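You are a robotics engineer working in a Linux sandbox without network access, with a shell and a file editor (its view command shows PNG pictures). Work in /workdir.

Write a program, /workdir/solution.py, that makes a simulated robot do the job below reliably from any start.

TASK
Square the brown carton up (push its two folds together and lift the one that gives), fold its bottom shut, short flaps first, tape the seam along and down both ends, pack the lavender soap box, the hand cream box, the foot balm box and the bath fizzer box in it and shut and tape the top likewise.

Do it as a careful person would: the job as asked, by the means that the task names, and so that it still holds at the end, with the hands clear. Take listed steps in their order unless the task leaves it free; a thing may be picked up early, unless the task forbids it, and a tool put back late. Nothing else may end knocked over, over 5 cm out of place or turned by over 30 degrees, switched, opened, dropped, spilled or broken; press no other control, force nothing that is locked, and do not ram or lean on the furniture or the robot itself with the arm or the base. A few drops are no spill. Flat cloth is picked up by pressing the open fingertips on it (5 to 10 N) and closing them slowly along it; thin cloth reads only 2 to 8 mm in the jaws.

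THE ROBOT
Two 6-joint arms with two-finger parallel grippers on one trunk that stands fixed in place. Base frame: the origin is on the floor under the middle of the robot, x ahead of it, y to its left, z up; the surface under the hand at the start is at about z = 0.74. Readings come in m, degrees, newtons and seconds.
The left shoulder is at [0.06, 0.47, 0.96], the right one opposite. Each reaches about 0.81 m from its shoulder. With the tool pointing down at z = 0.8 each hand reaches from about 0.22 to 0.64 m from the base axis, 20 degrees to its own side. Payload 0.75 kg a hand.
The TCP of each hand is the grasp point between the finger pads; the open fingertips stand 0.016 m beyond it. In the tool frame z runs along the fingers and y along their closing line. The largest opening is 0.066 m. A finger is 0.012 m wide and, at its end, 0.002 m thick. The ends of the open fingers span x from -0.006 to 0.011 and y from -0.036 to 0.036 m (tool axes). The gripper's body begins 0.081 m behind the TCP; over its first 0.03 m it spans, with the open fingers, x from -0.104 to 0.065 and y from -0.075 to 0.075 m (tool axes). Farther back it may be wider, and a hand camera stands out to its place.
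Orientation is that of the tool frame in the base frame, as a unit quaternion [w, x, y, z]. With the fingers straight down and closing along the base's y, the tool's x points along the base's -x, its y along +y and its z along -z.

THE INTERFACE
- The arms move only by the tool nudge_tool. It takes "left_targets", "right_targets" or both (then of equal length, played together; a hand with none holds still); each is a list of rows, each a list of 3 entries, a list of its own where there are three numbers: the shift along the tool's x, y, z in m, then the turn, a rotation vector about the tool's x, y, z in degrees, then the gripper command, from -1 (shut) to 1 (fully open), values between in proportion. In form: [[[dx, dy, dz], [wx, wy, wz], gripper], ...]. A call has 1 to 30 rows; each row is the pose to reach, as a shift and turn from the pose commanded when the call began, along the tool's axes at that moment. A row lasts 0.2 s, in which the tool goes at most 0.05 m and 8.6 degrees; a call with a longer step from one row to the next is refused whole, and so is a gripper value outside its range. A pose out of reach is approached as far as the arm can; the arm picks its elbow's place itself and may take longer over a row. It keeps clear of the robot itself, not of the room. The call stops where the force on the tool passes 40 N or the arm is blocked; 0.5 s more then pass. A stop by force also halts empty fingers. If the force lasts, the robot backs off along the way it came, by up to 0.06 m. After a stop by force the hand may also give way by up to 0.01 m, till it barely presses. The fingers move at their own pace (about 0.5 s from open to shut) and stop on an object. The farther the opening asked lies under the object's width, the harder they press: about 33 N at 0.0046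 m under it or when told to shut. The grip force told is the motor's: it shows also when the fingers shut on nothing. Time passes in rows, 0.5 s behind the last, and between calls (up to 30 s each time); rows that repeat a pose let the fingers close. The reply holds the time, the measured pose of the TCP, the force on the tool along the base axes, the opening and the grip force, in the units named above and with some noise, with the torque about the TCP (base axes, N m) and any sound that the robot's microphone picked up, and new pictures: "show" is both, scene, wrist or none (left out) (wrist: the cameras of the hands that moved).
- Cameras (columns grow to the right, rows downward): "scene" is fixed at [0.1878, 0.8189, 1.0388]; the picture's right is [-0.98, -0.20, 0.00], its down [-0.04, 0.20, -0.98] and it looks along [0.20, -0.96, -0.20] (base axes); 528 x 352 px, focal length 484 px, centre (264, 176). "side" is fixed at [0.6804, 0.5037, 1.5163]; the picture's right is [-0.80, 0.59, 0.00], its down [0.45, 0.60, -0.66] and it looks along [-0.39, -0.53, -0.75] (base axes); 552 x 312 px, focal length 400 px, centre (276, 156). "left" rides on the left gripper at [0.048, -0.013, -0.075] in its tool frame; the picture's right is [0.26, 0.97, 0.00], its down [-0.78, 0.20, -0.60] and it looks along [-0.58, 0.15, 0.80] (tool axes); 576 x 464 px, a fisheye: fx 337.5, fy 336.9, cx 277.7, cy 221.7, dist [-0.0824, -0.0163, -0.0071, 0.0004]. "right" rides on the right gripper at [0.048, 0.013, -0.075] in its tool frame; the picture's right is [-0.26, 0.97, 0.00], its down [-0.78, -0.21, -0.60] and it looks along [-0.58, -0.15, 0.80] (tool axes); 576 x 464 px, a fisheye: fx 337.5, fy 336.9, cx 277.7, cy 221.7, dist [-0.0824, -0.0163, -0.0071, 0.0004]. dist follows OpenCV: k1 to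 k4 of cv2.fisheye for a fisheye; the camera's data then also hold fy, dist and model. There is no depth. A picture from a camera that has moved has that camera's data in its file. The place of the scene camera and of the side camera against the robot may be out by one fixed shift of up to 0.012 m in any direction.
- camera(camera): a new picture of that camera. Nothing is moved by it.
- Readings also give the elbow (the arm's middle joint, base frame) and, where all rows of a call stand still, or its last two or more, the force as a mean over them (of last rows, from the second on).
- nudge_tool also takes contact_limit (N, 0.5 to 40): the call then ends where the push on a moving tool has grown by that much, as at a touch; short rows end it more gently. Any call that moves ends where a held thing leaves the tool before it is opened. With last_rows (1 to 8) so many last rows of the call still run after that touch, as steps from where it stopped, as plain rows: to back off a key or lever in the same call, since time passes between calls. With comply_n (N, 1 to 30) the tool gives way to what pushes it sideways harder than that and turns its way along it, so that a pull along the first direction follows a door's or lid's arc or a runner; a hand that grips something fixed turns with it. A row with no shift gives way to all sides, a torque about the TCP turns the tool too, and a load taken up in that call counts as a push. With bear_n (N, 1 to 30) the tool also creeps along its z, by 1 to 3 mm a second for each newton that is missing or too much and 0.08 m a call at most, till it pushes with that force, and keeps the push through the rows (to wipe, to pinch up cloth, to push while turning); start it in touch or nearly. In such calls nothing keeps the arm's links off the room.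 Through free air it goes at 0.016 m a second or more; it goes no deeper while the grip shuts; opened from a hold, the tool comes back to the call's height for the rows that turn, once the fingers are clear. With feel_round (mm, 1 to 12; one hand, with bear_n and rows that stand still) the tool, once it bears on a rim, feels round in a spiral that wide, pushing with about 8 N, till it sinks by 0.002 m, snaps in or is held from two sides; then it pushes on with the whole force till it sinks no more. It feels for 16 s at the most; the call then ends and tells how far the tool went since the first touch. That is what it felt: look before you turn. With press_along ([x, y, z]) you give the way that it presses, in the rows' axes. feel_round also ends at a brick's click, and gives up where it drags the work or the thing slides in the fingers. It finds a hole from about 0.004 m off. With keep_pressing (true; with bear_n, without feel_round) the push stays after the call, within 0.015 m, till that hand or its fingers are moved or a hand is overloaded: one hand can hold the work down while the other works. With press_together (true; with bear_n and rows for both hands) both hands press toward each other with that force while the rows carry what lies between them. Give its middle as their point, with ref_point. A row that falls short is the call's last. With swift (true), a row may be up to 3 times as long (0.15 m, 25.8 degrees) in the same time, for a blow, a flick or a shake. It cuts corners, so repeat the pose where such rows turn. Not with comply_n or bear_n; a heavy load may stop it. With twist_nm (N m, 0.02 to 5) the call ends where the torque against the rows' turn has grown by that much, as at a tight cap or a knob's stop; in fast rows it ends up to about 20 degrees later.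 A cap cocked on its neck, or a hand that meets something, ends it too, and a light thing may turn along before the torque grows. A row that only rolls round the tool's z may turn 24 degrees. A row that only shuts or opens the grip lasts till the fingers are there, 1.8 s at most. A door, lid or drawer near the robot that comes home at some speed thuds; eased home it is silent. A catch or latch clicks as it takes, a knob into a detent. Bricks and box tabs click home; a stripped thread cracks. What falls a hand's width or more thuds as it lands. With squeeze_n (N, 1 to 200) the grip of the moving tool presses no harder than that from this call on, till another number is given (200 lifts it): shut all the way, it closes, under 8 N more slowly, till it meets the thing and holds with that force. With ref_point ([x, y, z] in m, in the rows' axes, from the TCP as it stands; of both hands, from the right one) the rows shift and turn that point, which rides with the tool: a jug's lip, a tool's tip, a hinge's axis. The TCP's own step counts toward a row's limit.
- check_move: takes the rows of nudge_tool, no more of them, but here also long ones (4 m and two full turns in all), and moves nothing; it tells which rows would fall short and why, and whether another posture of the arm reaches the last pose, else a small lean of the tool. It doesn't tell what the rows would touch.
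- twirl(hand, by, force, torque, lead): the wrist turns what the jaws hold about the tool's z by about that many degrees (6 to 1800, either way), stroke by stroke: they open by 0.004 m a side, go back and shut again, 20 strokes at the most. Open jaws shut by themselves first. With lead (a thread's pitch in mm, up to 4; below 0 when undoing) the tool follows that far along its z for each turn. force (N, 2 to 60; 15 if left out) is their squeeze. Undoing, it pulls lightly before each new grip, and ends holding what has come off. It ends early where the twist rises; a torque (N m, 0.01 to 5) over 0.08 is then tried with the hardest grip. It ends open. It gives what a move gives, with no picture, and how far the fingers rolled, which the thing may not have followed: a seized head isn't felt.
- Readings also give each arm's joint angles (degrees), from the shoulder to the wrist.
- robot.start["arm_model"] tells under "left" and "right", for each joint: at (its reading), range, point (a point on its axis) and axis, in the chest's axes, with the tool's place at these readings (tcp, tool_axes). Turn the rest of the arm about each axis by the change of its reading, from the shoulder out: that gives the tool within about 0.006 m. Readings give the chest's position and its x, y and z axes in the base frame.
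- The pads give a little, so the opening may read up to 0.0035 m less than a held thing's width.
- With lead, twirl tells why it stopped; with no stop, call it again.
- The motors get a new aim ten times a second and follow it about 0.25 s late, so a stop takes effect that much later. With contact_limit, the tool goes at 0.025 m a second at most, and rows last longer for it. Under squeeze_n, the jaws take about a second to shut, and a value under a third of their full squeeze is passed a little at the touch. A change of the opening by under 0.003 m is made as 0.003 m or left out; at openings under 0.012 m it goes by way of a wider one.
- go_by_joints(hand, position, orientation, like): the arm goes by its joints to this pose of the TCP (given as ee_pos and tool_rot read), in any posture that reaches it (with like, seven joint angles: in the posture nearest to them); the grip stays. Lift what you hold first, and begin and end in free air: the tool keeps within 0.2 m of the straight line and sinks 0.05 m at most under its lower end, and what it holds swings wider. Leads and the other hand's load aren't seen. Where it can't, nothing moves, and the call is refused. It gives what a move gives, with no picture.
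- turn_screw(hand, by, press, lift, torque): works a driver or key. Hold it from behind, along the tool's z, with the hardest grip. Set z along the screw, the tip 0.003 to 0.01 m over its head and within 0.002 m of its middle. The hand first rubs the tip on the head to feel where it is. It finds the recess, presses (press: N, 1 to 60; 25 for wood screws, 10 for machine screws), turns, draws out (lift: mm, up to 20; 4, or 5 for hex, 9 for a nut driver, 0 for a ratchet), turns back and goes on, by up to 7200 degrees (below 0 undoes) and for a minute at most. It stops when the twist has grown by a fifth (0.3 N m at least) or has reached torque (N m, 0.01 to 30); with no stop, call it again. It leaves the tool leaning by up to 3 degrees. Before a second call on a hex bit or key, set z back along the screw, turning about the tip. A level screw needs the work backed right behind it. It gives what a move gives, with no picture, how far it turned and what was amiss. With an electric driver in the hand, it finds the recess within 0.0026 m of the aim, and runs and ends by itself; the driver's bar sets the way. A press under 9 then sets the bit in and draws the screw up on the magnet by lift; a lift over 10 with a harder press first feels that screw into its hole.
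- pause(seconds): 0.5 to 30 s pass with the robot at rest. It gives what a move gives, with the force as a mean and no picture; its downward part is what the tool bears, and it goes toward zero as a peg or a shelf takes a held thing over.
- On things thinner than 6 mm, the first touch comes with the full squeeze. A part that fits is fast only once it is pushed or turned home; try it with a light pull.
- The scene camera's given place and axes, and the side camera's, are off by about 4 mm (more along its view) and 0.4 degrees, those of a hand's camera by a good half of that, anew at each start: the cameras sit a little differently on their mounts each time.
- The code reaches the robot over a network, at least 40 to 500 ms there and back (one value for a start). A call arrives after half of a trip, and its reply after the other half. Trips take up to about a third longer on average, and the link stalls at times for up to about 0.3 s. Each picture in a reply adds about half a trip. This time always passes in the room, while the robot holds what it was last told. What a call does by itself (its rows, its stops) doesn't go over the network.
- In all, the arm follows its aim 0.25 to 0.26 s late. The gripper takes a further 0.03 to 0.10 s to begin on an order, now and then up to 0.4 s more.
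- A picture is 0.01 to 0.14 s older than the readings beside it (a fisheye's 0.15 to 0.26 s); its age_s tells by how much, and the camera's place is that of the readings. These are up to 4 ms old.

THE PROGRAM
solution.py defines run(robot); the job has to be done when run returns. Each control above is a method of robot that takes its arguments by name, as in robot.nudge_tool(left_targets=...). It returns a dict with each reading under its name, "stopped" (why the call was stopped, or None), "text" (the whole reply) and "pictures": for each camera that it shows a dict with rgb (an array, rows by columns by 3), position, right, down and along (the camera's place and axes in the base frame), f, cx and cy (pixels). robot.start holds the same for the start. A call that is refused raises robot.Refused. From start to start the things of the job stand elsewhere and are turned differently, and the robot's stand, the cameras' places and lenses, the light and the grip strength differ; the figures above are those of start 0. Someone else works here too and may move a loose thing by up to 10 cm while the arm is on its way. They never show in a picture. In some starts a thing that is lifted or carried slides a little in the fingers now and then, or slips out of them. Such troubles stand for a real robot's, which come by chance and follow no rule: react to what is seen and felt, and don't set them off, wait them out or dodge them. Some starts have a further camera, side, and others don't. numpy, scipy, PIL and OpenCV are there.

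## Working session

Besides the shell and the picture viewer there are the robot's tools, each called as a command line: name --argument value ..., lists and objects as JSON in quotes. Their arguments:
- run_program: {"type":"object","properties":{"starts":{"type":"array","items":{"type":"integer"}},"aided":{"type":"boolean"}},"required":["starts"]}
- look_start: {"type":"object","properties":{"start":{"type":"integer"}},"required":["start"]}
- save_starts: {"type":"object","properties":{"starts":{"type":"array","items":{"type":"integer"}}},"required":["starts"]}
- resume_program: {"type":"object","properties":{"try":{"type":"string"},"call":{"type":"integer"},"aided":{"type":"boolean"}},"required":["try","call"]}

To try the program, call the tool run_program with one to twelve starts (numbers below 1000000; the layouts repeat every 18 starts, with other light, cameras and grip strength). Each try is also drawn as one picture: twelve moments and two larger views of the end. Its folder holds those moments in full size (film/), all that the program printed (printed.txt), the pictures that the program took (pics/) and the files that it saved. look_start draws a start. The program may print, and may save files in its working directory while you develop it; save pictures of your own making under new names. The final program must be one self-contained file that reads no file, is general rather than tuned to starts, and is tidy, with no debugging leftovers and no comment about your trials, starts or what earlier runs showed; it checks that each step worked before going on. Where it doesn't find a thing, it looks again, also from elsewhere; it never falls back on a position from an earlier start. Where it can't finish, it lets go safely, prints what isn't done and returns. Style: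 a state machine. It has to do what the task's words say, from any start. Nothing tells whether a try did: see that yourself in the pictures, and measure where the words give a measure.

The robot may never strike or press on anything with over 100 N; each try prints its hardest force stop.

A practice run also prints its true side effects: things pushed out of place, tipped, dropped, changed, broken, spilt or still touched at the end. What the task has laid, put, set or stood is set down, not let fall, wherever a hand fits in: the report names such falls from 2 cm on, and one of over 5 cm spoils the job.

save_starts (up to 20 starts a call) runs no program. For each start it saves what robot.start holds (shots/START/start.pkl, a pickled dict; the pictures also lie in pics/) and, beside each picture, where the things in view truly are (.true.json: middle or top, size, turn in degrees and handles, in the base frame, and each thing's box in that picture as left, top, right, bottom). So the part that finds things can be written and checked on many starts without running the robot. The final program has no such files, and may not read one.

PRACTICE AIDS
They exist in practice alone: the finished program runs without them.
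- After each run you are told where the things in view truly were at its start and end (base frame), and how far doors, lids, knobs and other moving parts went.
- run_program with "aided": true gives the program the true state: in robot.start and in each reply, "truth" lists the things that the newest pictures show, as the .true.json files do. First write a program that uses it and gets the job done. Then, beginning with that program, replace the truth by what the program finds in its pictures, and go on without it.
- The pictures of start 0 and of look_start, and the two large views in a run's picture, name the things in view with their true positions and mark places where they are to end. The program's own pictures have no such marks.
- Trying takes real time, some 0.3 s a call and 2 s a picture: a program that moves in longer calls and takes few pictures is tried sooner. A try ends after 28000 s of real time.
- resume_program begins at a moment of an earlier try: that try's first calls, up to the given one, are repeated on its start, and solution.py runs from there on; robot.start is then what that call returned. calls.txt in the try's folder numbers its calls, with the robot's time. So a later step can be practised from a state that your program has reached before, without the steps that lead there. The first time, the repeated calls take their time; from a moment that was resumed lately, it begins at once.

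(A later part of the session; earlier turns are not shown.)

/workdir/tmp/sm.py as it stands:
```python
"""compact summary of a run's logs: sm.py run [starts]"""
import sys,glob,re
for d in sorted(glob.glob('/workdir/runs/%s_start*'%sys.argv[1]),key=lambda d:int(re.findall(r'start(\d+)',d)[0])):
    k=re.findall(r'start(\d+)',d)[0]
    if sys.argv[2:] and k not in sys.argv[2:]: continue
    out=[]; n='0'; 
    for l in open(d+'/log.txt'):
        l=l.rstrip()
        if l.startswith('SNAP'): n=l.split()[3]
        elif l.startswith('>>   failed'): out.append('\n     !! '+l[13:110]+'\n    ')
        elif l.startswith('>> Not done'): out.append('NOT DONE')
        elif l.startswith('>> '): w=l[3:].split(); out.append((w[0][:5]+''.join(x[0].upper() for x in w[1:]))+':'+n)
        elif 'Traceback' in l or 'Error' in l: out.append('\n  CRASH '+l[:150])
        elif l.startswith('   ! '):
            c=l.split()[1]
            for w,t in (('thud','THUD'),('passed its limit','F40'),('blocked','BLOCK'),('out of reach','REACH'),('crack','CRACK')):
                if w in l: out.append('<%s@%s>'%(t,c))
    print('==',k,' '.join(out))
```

run_program --starts '[1,2,3,4,6,7,8,9,10,11]' --aided true

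```text
start 1: the program ran to its end; ended at 1182 s after 609 calls; force stops 0; side effects: none; picture: runs/079_start1/film.png
truly, at the start (base frame, m): brown carton middle [0.446, -0.038, 0.742], turned -105.0 degrees; lavender soap box middle [0.355, 0.338, 0.759], turned -62.0 degrees; brown carton inside top [0.403, -0.027, 0.813], turned -105.0 degrees; hand cream box middle [0.432, 0.373, 0.761], turned -62.0 degrees; foot balm box middle [0.416, 0.214, 0.758], turned -62.0 degrees; bath fizzer box middle [0.494, 0.247, 0.769], turned -62.0 degrees; brown carton left bottom flap middle [0.374, 0.012, 0.748], turned to 0.0 degrees (shut 90.0, open 0.0); brown carton front bottom flap middle [0.362, -0.016, 0.742], turned to 0.0 degrees (shut 90.0, open 0.0); brown carton left wall middle [0.454, -0.009, 0.748], turned to 2.0 degrees (shut 90.0, open 0.0); brown carton back bottom flap middle [0.327, -0.152, 0.751], turned to 0.0 degrees (shut 90.0, open 0.0); brown carton back wall middle [0.41, -0.174, 0.751], turned to 178.0 degrees (shut 90.0, open 0.0); brown carton right bottom flap middle [0.323, -0.182, 0.744], turned to -0.0 degrees (shut 90.0, open 0.0); brown carton left top flap middle [0.533, -0.03, 0.748], turned to 0.0 degrees (shut 90.0, open 0.0); brown carton front top flap middle [0.529, -0.06, 0.742], turned to 0.0 degrees (shut 90.0, open 0.0); brown carton right wall middle [0.402, -0.203, 0.744], turned to 2.0 degrees (shut 90.0, open 0.0); brown carton back top flap middle [0.494, -0.196, 0.751], turned to 0.0 degrees (shut 90.0, open 0.0)
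truly, at the end (base frame, m): brown carton middle [0.286, -0.069, 0.861], turned 3.0 degrees; lavender soap box middle [0.356, 0.347, 0.759], turned -60.0 degrees; brown carton inside top [0.283, 0.003, 0.906], turned 3.0 degrees; hand cream box middle [0.433, 0.384, 0.761], turned -60.0 degrees; foot balm box middle [0.427, 0.191, 0.758], turned -70.0 degrees; bath fizzer box middle [0.497, 0.26, 0.769], turned -60.0 degrees; grey gift tray middle [0.424, 0.307, 0.746], turned -60.0 degrees; tape gun middle [0.496, -0.434, 0.769], turned 0.0 degrees; brown carton back bottom flap middle [0.287, 0.047, 0.934], turned to 52.2 degrees (shut 90.0, open 0.0); brown carton back wall middle [0.286, 0.075, 0.861], turned to 92.5 degrees (shut 90.0, open 0.0); brown carton front bottom flap middle [0.285, -0.04, 0.933], turned to 53.7 degrees (shut 90.0, open 0.0)
truly, parts that move: brown carton left bottom flap turns from 90 (shut) to 0 (open) degrees: 0 at the start, 0 to 156.8 on the way, 93.8 at the end; brown carton front bottom flap turns from 90 (shut) to 0 (open) degrees: 0 at the start, -0.4 to 91.3 on the way, 53.7 at the end; brown carton left wall turns from 90 (shut) to 0 (open) degrees: 2 at the start, 2 to 135 on the way, 87.5 at the end; brown carton back bottom flap turns from 90 (shut) to 0 (open) degrees: 0 at the start, -5.9 to 91 on the way, 52.2 at the end; brown carton back wall turns from 90 (shut) to 0 (open) degrees: 178 at the start, 45 to 178 on the way, 92.5 at the end; brown carton right bottom flap turns from 90 (shut) to 0 (open) degrees: -0 at the start, -0 to 169.9 on the way, 100.3 at the end; brown carton left top flap turns from 90 (shut) to 0 (open) degrees: 0 at the start, 0 to 0.1 on the way, 0.1 at the end; brown carton front top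 flap turns from 90 (shut) to 0 (open) degrees: 0 at the start, -1.4 to 7.2 on the way, -1.3 at the end

start 2: the program ran to its end; ended at 1338 s after 741 calls; force stops 0; side effects: none; picture: runs/079_start2/film.png
truly, at the start (base frame, m): brown carton middle [0.293, -0.215, 0.742], turned -79.0 degrees; lavender soap box middle [0.372, 0.223, 0.759], turned -113.0 degrees; brown carton inside top [0.249, -0.224, 0.813], turned -79.0 degrees; hand cream box middle [0.448, 0.184, 0.761], turned -113.0 degrees; foot balm box middle [0.314, 0.097, 0.758], turned -113.0 degrees; bath fizzer box middle [0.389, 0.057, 0.769], turned -113.0 degrees; grey gift tray middle [0.382, 0.145, 0.746], turned -113.0 degrees; brown carton back top flap middle [0.404, -0.336, 0.751], turned to 0.0 degrees (shut 90.0, open 0.0); brown carton right top flap middle [0.406, -0.366, 0.744], turned to -0.0 degrees (shut 90.0, open 0.0); brown carton back wall middle [0.32, -0.353, 0.751], turned to 178.0 degrees (shut 90.0, open 0.0); brown carton right wall middle [0.326, -0.382, 0.744], turned to 2.0 degrees (shut 90.0, open 0.0); carton leaflet middle [0.677, -0.307, 0.873], turned -89.0 degrees; tape gun middle [0.38, -0.595, 0.769], turned 16.0 degrees; brown carton left top flap middle [0.368, -0.17, 0.748], turned to 0.0 degrees (shut 90.0, open 0.0); brown carton right bottom flap middle [0.245, -0.398, 0.744], turned to -0.0 degrees (shut 90.0, open 0.0); brown carton back bottom flap middle [0.235, -0.369, 0.751], turned to 0.0 degrees (shut 90.0, open 0.0)
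truly, at the end (base frame, m): brown carton middle [0.352, -0.177, 0.792], turned 161.0 degrees; tape gun middle [0.379, -0.597, 0.769], turned 15.0 degrees; brown carton front top flap middle [0.363, -0.143, 0.843], turned to 90.3 degrees (shut 90.0, open 0.0); grey gift tray middle [0.385, 0.158, 0.746], turned -112.0 degrees; brown carton right top flap middle [0.309, -0.085, 0.838], turned to 91.8 degrees (shut 90.0, open 0.0); brown carton left wall middle [0.468, -0.14, 0.792], turned to 87.3 degrees (shut 90.0, open 0.0); brown carton back top flap middle [0.38, -0.073, 0.843], turned to 90.4 degrees (shut 90.0, open 0.0)
truly, parts that move: brown carton back top flap turns from 90 (shut) to 0 (open) degrees: 0 at the start, -151.4 to 90.4 on the way, 90.4 at the end; brown carton right top flap turns from 90 (shut) to 0 (open) degrees: -0 at the start, -0 to 153.2 on the way, 91.8 at the end; brown carton back wall turns from 90 (shut) to 0 (open) degrees: 178 at the start, 45 to 178 on the way, 92.7 at the end; brown carton right wall turns from 90 (shut) to 0 (open) degrees: 2 at the start, 2 to 135 on the way, 87.3 at the end; brown carton left top flap turns from 90 (shut) to 0 (open) degrees: 0 at the start, 0 to 149.4 on the way, 90.4 at the end; brown carton right bottom flap turns from 90 (shut) to 0 (open) degrees: -0 at the start, -0 to 172 on the way, 89.9 at the end; brown carton back bottom flap turns from 90 (shut) to 0 (open) degrees: 0 at the start, -8.5 to 90.7 on the way, 90.3 at the end; brown carton left wall turns from 90 (shut) to 0 (open) degrees: 2 at the start, 2 to 135 on the way, 87.3 at the end

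start 3: the program ran to its end; ended at 2090 s after 1131 calls; force stops 0; side effects: none; picture: runs/079_start3/film.png
truly, at the start (base frame, m): lavender soap box middle [0.347, 0.253, 0.759], turned -85.0 degrees; brown carton inside top [0.427, -0.112, 0.813], turned -103.0 degrees; hand cream box middle [0.432, 0.255, 0.761], turned -85.0 degrees; foot balm box middle [0.355, 0.115, 0.758], turned -85.0 degrees; bath fizzer box middle [0.44, 0.115, 0.769], turned -85.0 degrees; brown carton front bottom flap middle [0.386, -0.103, 0.742], turned to 0.0 degrees (shut 90.0, open 0.0); brown carton left bottom flap middle [0.396, -0.074, 0.748], turned to 0.0 degrees (shut 90.0, open 0.0); brown carton back bottom flap middle [0.355, -0.239, 0.751], turned to 0.0 degrees (shut 90.0, open 0.0); brown carton right bottom flap middle [0.352, -0.269, 0.744], turned to -0.0 degrees (shut 90.0, open 0.0); brown carton left wall middle [0.477, -0.092, 0.748], turned to 2.0 degrees (shut 90.0, open 0.0); brown carton back wall middle [0.439, -0.258, 0.751], turned to 178.0 degrees (shut 90.0, open 0.0); brown carton left top flap middle [0.557, -0.11, 0.748], turned to 0.0 degrees (shut 90.0, open 0.0); brown carton front top flap middle [0.554, -0.141, 0.742], turned to 0.0 degrees (shut 90.0, open 0.0); brown carton back top flap middle [0.524, -0.277, 0.751], turned to 0.0 degrees (shut 90.0, open 0.0); grey gift tray middle [0.393, 0.189, 0.746], turned -85.0 degrees
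truly, at the end (base frame, m): brown carton middle [0.363, -0.176, 0.792], turned 161.0 degrees; tape gun middle [0.447, -0.505, 0.769], turned 5.0 degrees; brown carton front top flap middle [0.374, -0.143, 0.843], turned to 90.3 degrees (shut 90.0, open 0.0); grey gift tray middle [0.399, 0.209, 0.746], turned -84.0 degrees; brown carton left top flap middle [0.446, -0.13, 0.839], turned to 90.7 degrees (shut 90.0, open 0.0); brown carton right top flap middle [0.322, -0.085, 0.838], turned to 91.8 degrees (shut 90.0, open 0.0); brown carton back top flap middle [0.393, -0.073, 0.843], turned to 90.4 degrees (shut 90.0, open 0.0); brown carton left wall middle [0.48, -0.14, 0.792], turned to 88.0 degrees (shut 90.0, open 0.0)
truly, parts that move: brown carton front bottom flap turns from 90 (shut) to 0 (open) degrees: 0 at the start, -0.8 to 90.8 on the way, 90.3 at the end; brown carton left bottom flap turns from 90 (shut) to 0 (open) degrees: 0 at the start, 0 to 155.4 on the way, 89.7 at the end; brown carton back bottom flap turns from 90 (shut) to 0 (open) degrees: 0 at the start, -7.4 to 90.7 on the way, 90.3 at the end; brown carton right bottom flap turns from 90 (shut) to 0 (open) degrees: -0 at the start, -0 to 165.5 on the way, 89.9 at the end; brown carton left wall turns from 90 (shut) to 0 (open) degrees: 2 at the start, 2 to 135 on the way, 88 at the end; brown carton back wall turns from 90 (shut) to 0 (open) degrees: 178 at the start, 45 to 178 on the way, 92 at the end; brown carton left top flap turns from 90 (shut) to 0 (open) degrees: 0 at the start, 0 to 149.4 on the way, 90.7 at the end; brown carton front top flap turns from 90 (shut) to 0 (open) degrees: 0 at the start, -152.6 to 90.5 on the way, 90.3 at the end

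start 4: the program ran to its end; ended at 853 s after 455 calls; force stops 0; side effects: care tray was pushed out of place; care carton left is still touched; picture: runs/079_start4/film.png
truly, at the start (base frame, m): brown carton middle [0.417, -0.106, 0.742], turned -78.0 degrees; lavender soap box middle [0.43, 0.198, 0.759], turned 6.0 degrees; brown carton inside top [0.373, -0.116, 0.813], turned -78.0 degrees; hand cream box middle [0.427, 0.283, 0.761], turned 6.0 degrees; foot balm box middle [0.567, 0.207, 0.758], turned 6.0 degrees; bath fizzer box middle [0.566, 0.293, 0.769], turned 6.0 degrees; grey gift tray middle [0.493, 0.245, 0.746], turned 6.0 degrees; brown carton left bottom flap middle [0.33, -0.095, 0.748], turned to 0.0 degrees (shut 90.0, open 0.0); brown carton front bottom flap middle [0.332, -0.125, 0.742], turned to 0.0 degrees (shut 90.0, open 0.0); brown carton left wall middle [0.41, -0.077, 0.748], turned to 2.0 degrees (shut 90.0, open 0.0); brown carton left top flap middle [0.491, -0.059, 0.748], turned to 0.0 degrees (shut 90.0, open 0.0); brown carton back bottom flap middle [0.363, -0.262, 0.751], turned to 0.0 degrees (shut 90.0, open 0.0); brown carton front top flap middle [0.501, -0.088, 0.742], turned to 0.0 degrees (shut 90.0, open 0.0); brown carton back wall middle [0.447, -0.243, 0.751], turned to 178.0 degrees (shut 90.0, open 0.0); brown carton back top flap middle [0.531, -0.224, 0.751], turned to 0.0 degrees (shut 90.0, open 0.0)
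truly, at the end (base frame, m): brown carton middle [0.278, -0.123, 0.861], turned 3.0 degrees; lavender soap box middle [0.381, 0.282, 0.759], turned 6.0 degrees; brown carton inside top [0.274, -0.051, 0.906], turned 3.0 degrees; hand cream box middle [0.377, 0.371, 0.761], turned 9.0 degrees; foot balm box middle [0.519, 0.292, 0.758], turned 6.0 degrees; bath fizzer box middle [0.518, 0.377, 0.769], turned 6.0 degrees; brown carton back bottom flap middle [0.279, -0.015, 0.912], turned to 90.1 degrees (shut 90.0, open 0.0); brown carton front bottom flap middle [0.276, -0.087, 0.913], turned to 88.3 degrees (shut 90.0, open 0.0); brown carton left bottom flap middle [0.211, -0.056, 0.905], turned to 94.2 degrees (shut 90.0, open 0.0); brown carton right bottom flap middle [0.344, -0.046, 0.902], turned to 100.6 degrees (shut 90.0, open 0.0); brown carton back wall middle [0.277, 0.021, 0.861], turned to 92.8 degrees (shut 90.0, open 0.0); brown carton right wall middle [0.379, -0.046, 0.862], turned to 87.2 degrees (shut 90.0, open 0.0); brown carton left wall middle [0.176, -0.056, 0.861], turned to 87.2 degrees (shut 90.0, open 0.0); tape gun middle [0.569, -0.439, 0.769], turned -20.0 degrees; brown carton front top flap middle [0.278, -0.122, 0.775], turned to 0.8 degrees (shut 90.0, open 0.0)
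truly, parts that move: brown carton left bottom flap turns from 90 (shut) to 0 (open) degrees: 0 at the start, 0 to 157.4 on the way, 94.2 at the end; brown carton front bottom flap turns from 90 (shut) to 0 (open) degrees: 0 at the start, -0.8 to 90.7 on the way, 88.3 at the end; brown carton left wall turns from 90 (shut) to 0 (open) degrees: 2 at the start, 2 to 135 on the way, 87.2 at the end; brown carton left top flap turns from 90 (shut) to 0 (open) degrees: 0 at the start, 0 to 0.7 on the way, 0.7 at the end; brown carton back bottom flap turns from 90 (shut) to 0 (open) degrees: 0 at the start, -7.5 to 91 on the way, 90.1 at the end; brown carton front top flap turns from 90 (shut) to 0 (open) degrees: 0 at the start, -0.3 to 6.3 on the way, 0.8 at the end; brown carton back wall turns from 90 (shut) to 0 (open) degrees: 178 at the start, 45 to 178 on the way, 92.8 at the end; brown carton back top flap turns from 90 (shut) to 0 (open) degrees: 0 at the start, -6.5 to 4.5 on the way, 1.8 at the end

start 6: the program ran to its end; ended at 1166 s after 598 calls; force stops 5, the hardest at 49 N; side effects: none; picture: runs/079_start6/film.png
truly, at the start (base frame, m): brown carton middle [0.36, -0.14, 0.742], turned -118.0 degrees; lavender soap box middle [0.466, 0.273, 0.759], turned 172.0 degrees; brown carton inside top [0.321, -0.119, 0.813], turned -118.0 degrees; hand cream box middle [0.449, 0.189, 0.761], turned 172.0 degrees; foot balm box middle [0.33, 0.296, 0.758], turned 172.0 degrees; bath fizzer box middle [0.311, 0.213, 0.769], turned 172.0 degrees; grey gift tray middle [0.393, 0.242, 0.746], turned 172.0 degrees; brown carton left bottom flap middle [0.302, -0.075, 0.748], turned to 0.0 degrees (shut 90.0, open 0.0);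 brown carton front bottom flap middle [0.284, -0.099, 0.742], turned to 0.0 degrees (shut 90.0, open 0.0); brown carton left wall middle [0.374, -0.114, 0.748], turned to 2.0 degrees (shut 90.0, open 0.0); brown carton back bottom flap middle [0.217, -0.222, 0.751], turned to 0.0 degrees (shut 90.0, open 0.0); brown carton back wall middle [0.293, -0.263, 0.751], turned to 178.0 degrees (shut 90.0, open 0.0); brown carton right bottom flap middle [0.206, -0.251, 0.744], turned to -0.0 degrees (shut 90.0, open 0.0); brown carton left top flap middle [0.447, -0.153, 0.748], turned to 0.0 degrees (shut 90.0, open 0.0); brown carton front top flap middle [0.436, -0.182, 0.742], turned to 0.0 degrees (shut 90.0, open 0.0); brown carton right wall middle [0.279, -0.29, 0.744], turned to 2.0 degrees (shut 90.0, open 0.0)
truly, at the end (base frame, m): brown carton middle [0.466, -0.122, 0.843], turned 113.0 degrees; lavender soap box middle [0.465, 0.298, 0.759], turned 173.0 degrees; hand cream box middle [0.457, 0.203, 0.761], turned 180.0 degrees; foot balm box middle [0.328, 0.319, 0.758], turned 173.0 degrees; bath fizzer box middle [0.31, 0.236, 0.769], turned 173.0 degrees; grey gift tray middle [0.392, 0.266, 0.746], turned 173.0 degrees; brown carton front top flap middle [0.387, -0.157, 0.843], turned to -0.8 degrees (shut 90.0, open 0.0); tape gun middle [0.531, -0.435, 0.769], turned -10.0 degrees; brown carton left top flap middle [0.365, -0.09, 0.933], turned to 20.7 degrees (shut 90.0, open 0.0); brown carton left wall middle [0.439, -0.058, 0.945], turned to 88.8 degrees (shut 90.0, open 0.0)
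truly, parts that move: brown carton left bottom flap turns from 90 (shut) to 0 (open) degrees: 0 at the start, 0 to 152.3 on the way, 91.3 at the end; brown carton front bottom flap turns from 90 (shut) to 0 (open) degrees: 0 at the start, -2.9 to 90.6 on the way, 90.2 at the end; brown carton left wall turns from 90 (shut) to 0 (open) degrees: 2 at the start, 2 to 135 on the way, 88.8 at the end; brown carton back bottom flap turns from 90 (shut) to 0 (open) degrees: 0 at the start, -8 to 90.6 on the way, 90.5 at the end; brown carton back wall turns from 90 (shut) to 0 (open) degrees: 178 at the start, 45 to 178 on the way, 91.2 at the end; brown carton right bottom flap turns from 90 (shut) to 0 (open) degrees: -0 at the start, -0 to 166.9 on the way, 97.1 at the end; brown carton left top flap turns from 90 (shut) to 0 (open) degrees: 0 at the start, 0 to 20.7 on the way, 20.7 at the end; brown carton front top flap turns from 90 (shut) to 0 (open) degrees: 0 at the start, -1.1 to 4 on the way, -0.8 at the end

start 7: the program ran to its end; ended at 881 s after 482 calls; force stops 0; side effects: none; picture: runs/079_start7/film.png
truly, at the start (base frame, m): brown carton middle [0.406, -0.129, 0.742], turned -107.0 degrees; lavender soap box middle [0.333, 0.227, 0.759], turned -19.0 degrees; brown carton inside top [0.363, -0.116, 0.813], turned -107.0 degrees; hand cream box middle [0.366, 0.306, 0.761], turned -19.0 degrees; foot balm box middle [0.462, 0.178, 0.758], turned -19.0 degrees; bath fizzer box middle [0.497, 0.256, 0.769], turned -19.0 degrees; brown carton left bottom flap middle [0.336, -0.076, 0.748], turned to 0.0 degrees (shut 90.0, open 0.0); brown carton front bottom flap middle [0.323, -0.104, 0.742], turned to 0.0 degrees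 (shut 90.0, open 0.0); brown carton left wall middle [0.415, -0.1, 0.748], turned to 2.0 degrees (shut 90.0, open 0.0); brown carton back bottom flap middle [0.282, -0.237, 0.751], turned to 0.0 degrees (shut 90.0, open 0.0); brown carton left top flap middle [0.494, -0.125, 0.748], turned to 0.0 degrees (shut 90.0, open 0.0); grey gift tray middle [0.41, 0.243, 0.746], turned -19.0 degrees; brown carton back wall middle [0.364, -0.263, 0.751], turned to 178.0 degrees (shut 90.0, open 0.0); brown carton front top flap middle [0.488, -0.155, 0.742], turned to 0.0 degrees (shut 90.0, open 0.0); brown carton back top flap middle [0.447, -0.288, 0.751], turned to 0.0 degrees (shut 90.0, open 0.0); carton leaflet middle [0.727, -0.153, 0.873], turned -99.0 degrees
truly, at the end (base frame, m): brown carton middle [0.292, -0.119, 0.861], turned 1.0 degrees; lavender soap box middle [0.322, 0.224, 0.759], turned -17.0 degrees; brown carton inside top [0.292, -0.048, 0.906], turned 1.0 degrees; hand cream box middle [0.358, 0.308, 0.761], turned -14.0 degrees; foot balm box middle [0.456, 0.175, 0.758], turned -18.0 degrees; bath fizzer box middle [0.49, 0.253, 0.769], turned -18.0 degrees; grey gift tray middle [0.404, 0.24, 0.746], turned -18.0 degrees; brown carton front bottom flap middle [0.292, -0.084, 0.912], turned to 90.4 degrees (shut 90.0, open 0.0); brown carton left bottom flap middle [0.222, -0.047, 0.906], turned to 93.1 degrees (shut 90.0, open 0.0); brown carton right bottom flap middle [0.355, -0.049, 0.902], turned to 100.4 degrees (shut 90.0, open 0.0); brown carton front top flap middle [0.292, -0.119, 0.775], turned to 0.9 degrees (shut 90.0, open 0.0); brown carton back wall middle [0.285, 0.024, 0.861], turned to 87.5 degrees (shut 90.0, open 0.0)
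truly, parts that move: brown carton left bottom flap turns from 90 (shut) to 0 (open) degrees: 0 at the start, 0 to 156.5 on the way, 93.1 at the end; brown carton front bottom flap turns from 90 (shut) to 0 (open) degrees: 0 at the start, -0.5 to 90.7 on the way, 90.4 at the end; brown carton left wall turns from 90 (shut) to 0 (open) degrees: 2 at the start, 2 to 135 on the way, 92.5 at the end; brown carton back bottom flap turns from 90 (shut) to 0 (open) degrees: 0 at the start, -7.6 to 90.8 on the way, 90.4 at the end; brown carton left top flap turns from 90 (shut) to 0 (open) degrees: 0 at the start, 0 to 0.7 on the way, 0.7 at the end; brown carton back wall turns from 90 (shut) to 0 (open) degrees: 178 at the start, 45 to 178 on the way, 87.5 at the end; brown carton front top flap turns from 90 (shut) to 0 (open) degrees: 0 at the start, -0.4 to 3.6 on the way, 0.9 at the end; brown carton back top flap turns from 90 (shut) to 0 (open) degrees: 0 at the start, -4.4 to 1.2 on the way, -0.3 at the end

start 8: the program ran to its end; ended at 2928 s after 1357 calls; force stops 0; side effects: care carton is still touched; picture: runs/079_start8/film.png
truly, at the start (base frame, m): lavender soap box middle [0.605, 0.171, 0.759], turned 156.0 degrees; brown carton inside top [0.463, -0.235, 0.813], turned -73.0 degrees; hand cream box middle [0.565, 0.095, 0.761], turned 156.0 degrees; foot balm box middle [0.48, 0.231, 0.758], turned 156.0 degrees; bath fizzer box middle [0.439, 0.156, 0.769], turned 156.0 degrees; brown carton left bottom flap middle [0.418, -0.218, 0.748], turned to 0.0 degrees (shut 90.0, open 0.0); brown carton front bottom flap middle [0.423, -0.248, 0.742], turned to 0.0 degrees (shut 90.0, open 0.0); brown carton left wall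 middle [0.497, -0.194, 0.748], turned to 2.0 degrees (shut 90.0, open 0.0); brown carton back bottom flap middle [0.464, -0.381, 0.751], turned to 0.0 degrees (shut 90.0, open 0.0); brown carton left top flap middle [0.576, -0.169, 0.748], turned to 0.0 degrees (shut 90.0, open 0.0); brown carton right bottom flap middle [0.477, -0.409, 0.744], turned to -0.0 degrees (shut 90.0, open 0.0); brown carton back wall middle [0.547, -0.356, 0.751], turned to 178.0 degrees (shut 90.0, open 0.0); brown carton front top flap middle [0.589, -0.197, 0.742], turned to 0.0 degrees (shut 90.0, open 0.0); brown carton right wall middle [0.556, -0.385, 0.744], turned to 2.0 degrees (shut 90.0, open 0.0); brown carton back top flap middle [0.63, -0.331, 0.751], turned to 0.0 degrees (shut 90.0, open 0.0); grey gift tray middle [0.526, 0.161, 0.746], turned 156.0 degrees
truly, at the end (base frame, m): brown carton middle [0.264, -0.14, 0.78], turned 143.0 degrees; brown carton left top flap middle [0.343, -0.121, 0.846], turned to 89.6 degrees (shut 90.0, open 0.0); brown carton front top flap middle [0.273, -0.111, 0.835], turned to 88.2 degrees (shut 90.0, open 0.0); brown carton left wall middle [0.383, -0.141, 0.807], turned to 87.2 degrees (shut 90.0, open 0.0); tape gun middle [0.531, -0.556, 0.769], turned 5.0 degrees
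truly, parts that move: brown carton left bottom flap turns from 90 (shut) to 0 (open) degrees: 0 at the start, 0 to 157.5 on the way, 89.9 at the end; brown carton front bottom flap turns from 90 (shut) to 0 (open) degrees: 0 at the start, -1.6 to 90.6 on the way, 89.3 at the end; brown carton left wall turns from 90 (shut) to 0 (open) degrees: 2 at the start, 2 to 134.9 on the way, 87.2 at the end; brown carton back bottom flap turns from 90 (shut) to 0 (open) degrees: 0 at the start, -8.8 to 90.6 on the way, 89.3 at the end; brown carton left top flap turns from 90 (shut) to 0 (open) degrees: 0 at the start, 0 to 149.4 on the way, 89.6 at the end; brown carton right bottom flap turns from 90 (shut) to 0 (open) degrees: -0 at the start, -0 to 165.8 on the way, 89.9 at the end; brown carton back wall turns from 90 (shut) to 0 (open) degrees: 178 at the start, 45.1 to 178 on the way, 92.8 at the end; brown carton front top flap turns from 90 (shut) to 0 (open) degrees: 0 at the start, -152.2 to 90.5 on the way, 88.2 at the end

start 9: the program ran to its end; ended at 1115 s after 552 calls; force stops 0; side effects: none; picture: runs/079_start9/film.png
truly, at the start (base frame, m): brown carton middle [0.348, -0.218, 0.742], turned -80.0 degrees; lavender soap box middle [0.432, 0.017, 0.759], turned 102.0 degrees; brown carton inside top [0.304, -0.225, 0.813], turned -80.0 degrees; hand cream box middle [0.348, 0.005, 0.761], turned 102.0 degrees; foot balm box middle [0.408, 0.153, 0.758], turned 102.0 degrees; bath fizzer box middle [0.323, 0.142, 0.769], turned 102.0 degrees; brown carton back wall middle [0.371, -0.356, 0.751], turned to 178.0 degrees (shut 90.0, open 0.0); brown carton back bottom flap middle [0.286, -0.37, 0.751], turned to 0.0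 degrees (shut 90.0, open 0.0); brown carton back top flap middle [0.456, -0.341, 0.751], turned to 0.0 degrees (shut 90.0, open 0.0); grey gift tray middle [0.379, 0.075, 0.746], turned 102.0 degrees; brown carton front bottom flap middle [0.263, -0.232, 0.742], turned to 0.0 degrees (shut 90.0, open 0.0); brown carton left wall middle [0.343, -0.188, 0.748], turned to 2.0 degrees (shut 90.0, open 0.0); brown carton left bottom flap middle [0.262, -0.202, 0.748], turned to 0.0 degrees (shut 90.0, open 0.0); brown carton front top flap middle [0.433, -0.203, 0.742], turned to 0.0 degrees (shut 90.0, open 0.0); brown carton left top flap middle [0.424, -0.174, 0.748], turned to 0.0 degrees (shut 90.0, open 0.0); tape gun middle [0.451, -0.531, 0.769], turned 6.0 degrees
truly, at the end (base frame, m): brown carton middle [0.277, -0.203, 0.861], turned -7.0 degrees; lavender soap box middle [0.436, 0.042, 0.759], turned 103.0 degrees; brown carton inside top [0.285, -0.132, 0.906], turned -7.0 degrees; hand cream box middle [0.352, 0.029, 0.761], turned 103.0 degrees; foot balm box middle [0.411, 0.178, 0.758], turned 103.0 degrees; bath fizzer box middle [0.326, 0.167, 0.769], turned 103.0 degrees; brown carton front bottom flap middle [0.281, -0.167, 0.912], turned to 90.6 degrees (shut 90.0, open 0.0); brown carton right bottom flap middle [0.348, -0.141, 0.9], turned to 103.8 degrees (shut 90.0, open 0.0); tape gun middle [0.481, -0.534, 0.769], turned 7.0 degrees; brown carton left bottom flap middle [0.216, -0.122, 0.906], turned to 93.2 degrees (shut 90.0, open 0.0); brown carton right wall middle [0.383, -0.143, 0.861], turned to 92.6 degrees (shut 90.0, open 0.0); brown carton front top flap middle [0.277, -0.203, 0.775], turned to -0.1 degrees (shut 90.0, open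 0.0); brown carton back bottom flap middle [0.283, -0.095, 0.912], turned to 90.3 degrees (shut 90.0, open 0.0); brown carton left wall middle [0.181, -0.119, 0.861], turned to 92.6 degrees (shut 90.0, open 0.0); brown carton right top flap middle [0.383, -0.143, 0.779], turned to 0.0 degrees (shut 90.0, open 0.0); brown carton back wall middle [0.287, -0.06, 0.861], turned to 87.4 degrees (shut 90.0, open 0.0)
truly, parts that move: brown carton back wall turns from 90 (shut) to 0 (open) degrees: 178 at the start, 45 to 178 on the way, 87.4 at the end; brown carton back bottom flap turns from 90 (shut) to 0 (open) degrees: 0 at the start, -5.1 to 90.7 on the way, 90.3 at the end; brown carton back top flap turns from 90 (shut) to 0 (open) degrees: 0 at the start, -6.1 to 1.3 on the way, 0.7 at the end; brown carton front bottom flap turns from 90 (shut) to 0 (open) degrees: 0 at the start, -1.5 to 90.8 on the way, 90.6 at the end; brown carton left wall turns from 90 (shut) to 0 (open) degrees: 2 at the start, 2 to 135 on the way, 92.6 at the end; brown carton left bottom flap turns from 90 (shut) to 0 (open) degrees: 0 at the start, 0 to 154.4 on the way, 93.2 at the end; brown carton front top flap turns from 90 (shut) to 0 (open) degrees: 0 at the start, -0.7 to 6.1 on the way, -0.1 at the end; brown carton left top flap turns from 90 (shut) to 0 (open) degrees: 0 at the start, 0 to 0.6 on the way, 0.6 at the end

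start 10: the program ran to its end; ended at 1944 s after 1087 calls; force stops 2, the hardest at 50 N; side effects: care tray was pushed out of place; picture: runs/079_start10/film.png
truly, at the start (base frame, m): brown carton middle [0.361, -0.142, 0.742], turned -75.0 degrees; lavender soap box middle [0.398, 0.065, 0.759], turned 14.0 degrees; brown carton inside top [0.318, -0.154, 0.813], turned -75.0 degrees; hand cream box middle [0.382, 0.149, 0.761], turned 14.0 degrees; foot balm box middle [0.533, 0.095, 0.758], turned 14.0 degrees; bath fizzer box middle [0.519, 0.179, 0.769], turned 14.0 degrees; grey gift tray middle [0.454, 0.121, 0.746], turned 14.0 degrees; brown carton back wall middle [0.398, -0.277, 0.751], turned to 178.0 degrees (shut 90.0, open 0.0); brown carton left wall middle [0.353, -0.113, 0.748], turned to 2.0 degrees (shut 90.0, open 0.0); brown carton back bottom flap middle [0.315, -0.3, 0.751], turned to 0.0 degrees (shut 90.0, open 0.0); brown carton front bottom flap middle [0.278, -0.165, 0.742], turned to 0.0 degrees (shut 90.0, open 0.0); brown carton left bottom flap middle [0.274, -0.135, 0.748], turned to 0.0 degrees (shut 90.0, open 0.0); brown carton back top flap middle [0.482, -0.254, 0.751], turned to 0.0 degrees (shut 90.0, open 0.0); brown carton right bottom flap middle [0.327, -0.328, 0.744], turned to -0.0 degrees (shut 90.0, open 0.0); brown carton front top flap middle [0.445, -0.119, 0.742], turned to 0.0 degrees (shut 90.0, open 0.0); brown carton left top flap middle [0.433, -0.091, 0.748], turned to 0.0 degrees (shut 90.0, open 0.0)
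truly, at the end (base frame, m): brown carton middle [0.353, -0.157, 0.792], turned 163.0 degrees; tape gun middle [0.437, -0.471, 0.769], turned -8.0 degrees; grey gift tray middle [0.451, 0.315, 0.746], turned 14.0 degrees; brown carton front top flap middle [0.364, -0.123, 0.843], turned to 90.4 degrees (shut 90.0, open 0.0); brown carton left top flap middle [0.436, -0.108, 0.838], turned to 92.3 degrees (shut 90.0, open 0.0); brown carton right top flap middle [0.31, -0.067, 0.836], turned to 94.9 degrees (shut 90.0, open 0.0)
truly, parts that move: brown carton back wall turns from 90 (shut) to 0 (open) degrees: 178 at the start, 45 to 178 on the way, 91.5 at the end; brown carton left wall turns from 90 (shut) to 0 (open) degrees: 2 at the start, 2 to 135 on the way, 88.5 at the end; brown carton back bottom flap turns from 90 (shut) to 0 (open) degrees: 0 at the start, -9.2 to 90.8 on the way, 90.3 at the end; brown carton front bottom flap turns from 90 (shut) to 0 (open) degrees: 0 at the start, -0.6 to 91.2 on the way, 90 at the end; brown carton left bottom flap turns from 90 (shut) to 0 (open) degrees: 0 at the start, 0 to 159.1 on the way, 89.9 at the end; brown carton back top flap turns from 90 (shut) to 0 (open) degrees: 0 at the start, -153.5 to 90.6 on the way, 90.6 at the end; brown carton right bottom flap turns from 90 (shut) to 0 (open) degrees: -0 at the start, -0 to 167.2 on the way, 90 at the end; brown carton front top flap turns from 90 (shut) to 0 (open) degrees: 0 at the start, -153.9 to 90.6 on the way, 90.4 at the end

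start 11: the program ran to its end; ended at 1717 s after 982 calls; force stops 2, the hardest at 50 N; side effects: none; picture: runs/079_start11/film.png
truly, at the start (base frame, m): lavender soap box middle [0.397, 0.185, 0.759], turned 29.0 degrees; brown carton inside top [0.465, -0.063, 0.813], turned -143.0 degrees; hand cream box middle [0.361, 0.263, 0.761], turned 29.0 degrees; foot balm box middle [0.52, 0.247, 0.758], turned 29.0 degrees; bath fizzer box middle [0.486, 0.326, 0.769], turned 29.0 degrees; brown carton back bottom flap middle [0.328, -0.113, 0.751], turned to 0.0 degrees (shut 90.0, open 0.0); brown carton right bottom flap middle [0.306, -0.134, 0.744], turned to -0.0 degrees (shut 90.0, open 0.0); brown carton back wall middle [0.38, -0.182, 0.751], turned to 178.0 degrees (shut 90.0, open 0.0); brown carton right wall middle [0.356, -0.2, 0.744], turned to 2.0 degrees (shut 90.0, open 0.0); brown carton front bottom flap middle [0.44, -0.029, 0.742], turned to 0.0 degrees (shut 90.0, open 0.0); brown carton left bottom flap middle [0.467, -0.014, 0.748], turned to 0.0 degrees (shut 90.0, open 0.0); grey gift tray middle [0.437, 0.253, 0.746], turned 29.0 degrees; brown carton back top flap middle [0.432, -0.251, 0.751], turned to 0.0 degrees (shut 90.0, open 0.0); brown carton left wall middle [0.516, -0.08, 0.748], turned to 2.0 degrees (shut 90.0, open 0.0); brown carton right top flap middle [0.405, -0.266, 0.744], turned to -0.0 degrees (shut 90.0, open 0.0); brown carton front top flap middle [0.544, -0.167, 0.742], turned to 0.0 degrees (shut 90.0, open 0.0)
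truly, at the end (base frame, m): brown carton middle [0.281, -0.135, 0.861], turned 2.0 degrees; lavender soap box middle [0.392, 0.153, 0.759], turned 33.0 degrees; brown carton inside top [0.278, -0.063, 0.906], turned 2.0 degrees; hand cream box middle [0.363, 0.27, 0.761], turned 35.0 degrees; foot balm box middle [0.525, 0.265, 0.758], turned 33.0 degrees; bath fizzer box middle [0.485, 0.34, 0.769], turned 33.0 degrees; tape gun middle [0.456, -0.513, 0.769], turned -9.0 degrees; grey gift tray middle [0.441, 0.263, 0.746], turned 33.0 degrees; brown carton front bottom flap middle [0.279, -0.099, 0.912], turned to 90.6 degrees (shut 90.0, open 0.0); brown carton right bottom flap middle [0.345, -0.06, 0.903], turned to 97.6 degrees (shut 90.0, open 0.0); brown carton left bottom flap middle [0.213, -0.066, 0.905], turned to 94.6 degrees (shut 90.0, open 0.0); brown carton front top flap middle [0.28, -0.13, 0.775], turned to 7.0 degrees (shut 90.0, open 0.0); brown carton right wall middle [0.381, -0.059, 0.861], turned to 89.0 degrees (shut 90.0, open 0.0); brown carton back bottom flap middle [0.279, -0.027, 0.912], turned to 90.6 degrees (shut 90.0, open 0.0); brown carton left wall middle [0.177, -0.067, 0.861], turned to 89.0 degrees (shut 90.0, open 0.0)
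truly, parts that move: brown carton back bottom flap turns from 90 (shut) to 0 (open) degrees: 0 at the start, -7.1 to 90.8 on the way, 90.6 at the end; brown carton right bottom flap turns from 90 (shut) to 0 (open) degrees: -0 at the start, -0 to 165.4 on the way, 97.6 at the end; brown carton back wall turns from 90 (shut) to 0 (open) degrees: 178 at the start, 45 to 178 on the way, 91 at the end; brown carton right wall turns from 90 (shut) to 0 (open) degrees: 2 at the start, 2 to 135 on the way, 89 at the end; brown carton front bottom flap turns from 90 (shut) to 0 (open) degrees: 0 at the start, -1.8 to 91.1 on the way, 90.6 at the end; brown carton left bottom flap turns from 90 (shut) to 0 (open) degrees: 0 at the start, 0 to 158.5 on the way, 94.6 at the end; brown carton back top flap turns from 90 (shut) to 0 (open) degrees: 0 at the start, -3.3 to 1.2 on the way, 1.1 at the end; brown carton left wall turns from 90 (shut) to 0 (open) degrees: 2 at the start, 2 to 135 on the way, 89 at the end
```

```bash
cd /workdir; python3 tmp/sm.py 079 | cut -c1-230
```

```text
== 1 surve:0 calib:16 takeS:99 clearT:101 alignF:119 sightF:121 openF:148 strai:171 standU:195 foldSF:213 foldLF:230 fetchG:263 tape:284 
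     !! the right hand was stopped on its way: stopped in row 5 (right hand): the held thing left the too
     drawB:289 lookA:304 foldLF:314 fetchG:333 tape:357 tapeE:404 
     !! there is no tape on the far end and the seam and the near end
     drawB:437 lookA:454 foldLF:465 
     !! the carton could not be brought to its place
     drawB:475 lookA:483 foldLF:493 
     !! the carton could not be brought to its place
     drawB:503 lookA:511 foldLF:521 
     !! the carton could not be brought to its place
     drawB:531 lookA:539 foldLF:549 
     !! the carton could not be brought to its place
     giveU:559 NOT DONE
== 2 surve:0 calib:16 takeS:89 clearT:91 alignF:111 sightF:120 openF:147 strai:172 standU:195 foldSF:213 foldLF:230 fetchG:263 tape:282 tapeE:311 returG:332 turnO:356 spreaF:385 pickB:416 setB:430 pickB:440 setB:453 pickB:464 setB
     !! the fingers are not on the bath fizzer box
     drawB:504 lookA:512 pickB:532 setB:543 foldSF:560 foldLF:593 fetchG:613 tape:632 tapeE:660 returG:679 clearC:702 returT:712 finis:736
== 3 surve:0 calib:16 takeS:88 clearT:90 alignF:109 sightF:121 openF:152 strai:174 standU:197 foldSF:215 foldLF:232 fetchG:266 retakG:285 fetchG:294 tape:313 tapeE:340 returG:361 turnO:385 spreaF:416 pickB:449 setB:462 pickB:471 s
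     !! there is no tape on the near end
     drawB:670 lookA:687 foldLF:698 fetchG:716 tape:736 tapeE:774 
     !! there is no tape on the near end
     drawB:793 lookA:810 foldLF:821 fetchG:838 retakG:857 fetchG:866 retakG:885 fetchG:894 tape:913 tapeE:940 
     !! there is no tape on the near end
     drawB:959 lookA:976 foldLF:987 fetchG:1005 tape:1022 tapeE:1067 
     !! there is no tape on the far end and the seam and the near end
     giveU:1092 NOT DONE
== 4 surve:0 calib:16 takeS:89 clearT:91 alignF:113 sightF:125 openF:160 strai:185 standU:209 foldSF:226 foldLF:244 fetchG:278 tape:297 <BLOCK@339> 
     !! the tape gun was stopped: stopped in row 5 (right hand): the arm was blocked; the commanded pose 
     drawB:343 lookA:359 foldLF:370 
     !! the carton could not be brought to its place
     drawB:380 lookA:388 foldLF:398 <REACH@399> 
     !! the left hand finds no way to [0.267 0.056 1.063]
     drawB:405 lookA:411 
     !! the left hand finds no way to [0.348 0.095 1.021]
     drawB:416 lookA:422 
     !! the left hand finds no way to [0.29  0.023 1.06 ]
     drawB:427 lookA:433 
     !! the left hand finds no way to [0.306 0.01  1.022]
     drawB:438 lookA:444 
     !! the left hand finds no way to [0.376 0.059 1.05 ]
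     giveU:449 NOT DONE
== 6 surve:0 calib:16 takeS:100 clearT:102 alignF:121 sightF:135 openF:164 strai:187 standU:210 foldSF:229 foldLF:245 fetchG:277 tape:296 tapeE:326 returG:352 <REACH@356> turnO:378 spreaF:418 <F40@421> <F40@424> 
     !! the hands were stopped: stopped in row 8 (right hand): the force on the tool passed its limit at 
     drawB:428 lookA:436 spreaF:467 <F40@470> <F40@472> 
     !! the hands were stopped: stopped in row 7 (right hand): the force on the tool passed its limit at 
     drawB:476 lookA:484 spreaF:509 <F40@514> 
     !! the fingers missed the flap
     drawB:521 lookA:529 spreaF:561 
     !! the carton could not be brought to its place
     giveU:565 NOT DONE
== 7 surve:0 calib:16 takeS:81 clearT:83 alignF:102 sightF:113 openF:141 strai:165 standU:189 foldSF:207 foldLF:224 fetchG:257 tape:277 <BLOCK@328> 
     !! the tape gun was stopped: stopped in row 2 (right hand): the arm was blocked; the commanded pose 
     drawB:332 <BLOCK@333> lookA:346 foldLF:357 
     !! the carton could not be brought to its place
     drawB:367 lookA:375 foldLF:385 
     !! the carton could not be brought to its place
     drawB:395 lookA:403 foldLF:413 
     !! the carton could not be brought to its place
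     drawB:423 lookA:431 foldLF:441 
     !! the carton could not be brought to its place
     giveU:451 NOT DONE
== 8 surve:0 calib:16 takeS:100 clearT:102 alignF:124 sightF:134 openF:164 strai:188 standU:210 foldSF:227 foldLF:257 fetchG:289 tape:314 tapeE:342 returG:364 turnO:388 spreaF:419 pickB:454 setB:464 pickB:473 setB:484 pickB:495 se
     !! there is no tape on the near end
     drawB:673 lookA:690 foldLF:707 fetchG:738 tape:765 <BLOCK@792> 
     !! the tape gun was stopped: stopped in row 8 (right hand): the arm was blocked; the commanded pose 
     drawB:796 lookA:812 foldLF:835 
     !! the carton does not stand as it should
     drawB:857 lookA:865 foldLF:887 fetchG:922 
     !! the carton does not stand as it should
     drawB:945 lookA:953 
     !! the carton does not stand as it should
     drawB:975 lookA:983 
     !! the carton does not stand as it should
     drawB:1005 lookA:1012 foldLF:1034 
     !! the carton does not stand as it should
     drawB:1056 lookA:1064 
     !! the carton does not stand as it should
     drawB:1086 lookA:1094 foldSF:1116 
     !! the fingers missed the flap
     drawB:1132 lookA:1140 foldLF:1157 fetchG:1187 
     !! the carton does not stand as it should
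     drawB:1210 lookA:1218 foldLF:1234 <REACH@1253> <REACH@1254> <REACH@1256> fetchG:1275 
     !! the carton does not stand as it should
     drawB:1298 lookA:1306 
     !! the carton does not stand as it should
     giveU:1328 NOT DONE
== 9 surve:0 calib:16 takeS:95 clearT:97 alignF:125 sightF:133 openF:162 strai:191 standU:215 foldSF:240 foldLF:258 fetchG:292 tape:309 tapeE:360 
     !! there is no tape on the seam and the near end
     drawB:400 lookA:417 foldLF:428 
     !! the carton could not be brought to its place
     drawB:438 lookA:446 foldLF:456 
     !! the carton could not be brought to its place
     drawB:466 lookA:474 foldLF:484 
     !! the carton could not be brought to its place
     drawB:494 lookA:502 foldLF:512 
     !! the carton could not be brought to its place
     giveU:522 NOT DONE
== 10 surve:0 calib:16 takeS:86 clearT:88 alignF:107 sightF:119 openF:149 strai:172 standU:195 foldSF:213 foldLF:229 fetchG:262 tape:280 tapeE:313 returG:334 turnO:357 spreaF:395 pickB:435 setB:446 pickB:455 setB:467 pickB:476 set
     !! there is no tape on the near end
     drawB:646 lookA:663 foldLF:674 fetchG:693 tape:711 tapeE:740 
     !! there is no tape on the near end
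     drawB:762 lookA:779 foldLF:790 <F40@800> 
     !! the right hand was stopped on its way: stopped in row 21 (right hand): the force on the tool pass
     drawB:804 lookA:812 foldLF:823 fetchG:844 tape:862 tapeE:895 
     !! there is no tape on the near end
     drawB:916 lookA:933 foldLF:944 <REACH@965> fetchG:979 tape:1000 tapeE:1034 
     !! there is no tape on the near end
     giveU:1056 <F40@1082> NOT DONE
== 11 surve:0 calib:16 takeS:84 clearT:86 alignF:105 sightF:114 alignF:146 sightF:160 openF:188 strai:210 standU:233 foldSF:250 foldLF:267 fetchG:300 tape:319 tapeE:349 
     !! there is no tape on the far end
     drawB:371 lookA:388 foldLF:399 fetchG:419 tape:437 tapeE:474 
     !! there is no tape on the far end and the near end
     drawB:499 lookA:516 foldLF:527 fetchG:547 tape:566 tapeE:597 
     !! there is no tape on the far end and the near end
     drawB:627 lookA:644 foldLF:655 fetchG:675 tape:694 retakG:698 <F40@699> 
     !! the right hand was stopped on its way: stopped in row 5 (right hand): the force on the tool passe
     drawB:703 lookA:716 foldLF:727 fetchG:747 <F40@767> 
     !! the hands were stopped: stopped in row 8 (right hand): the force on the tool passed its limit at 
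     drawB:771 lookA:779 foldLF:790 fetchG:813 tape:832 tapeE:878 
     !! there is no tape on the far end and the seam and the near end
     giveU:913 NOT DONE
```

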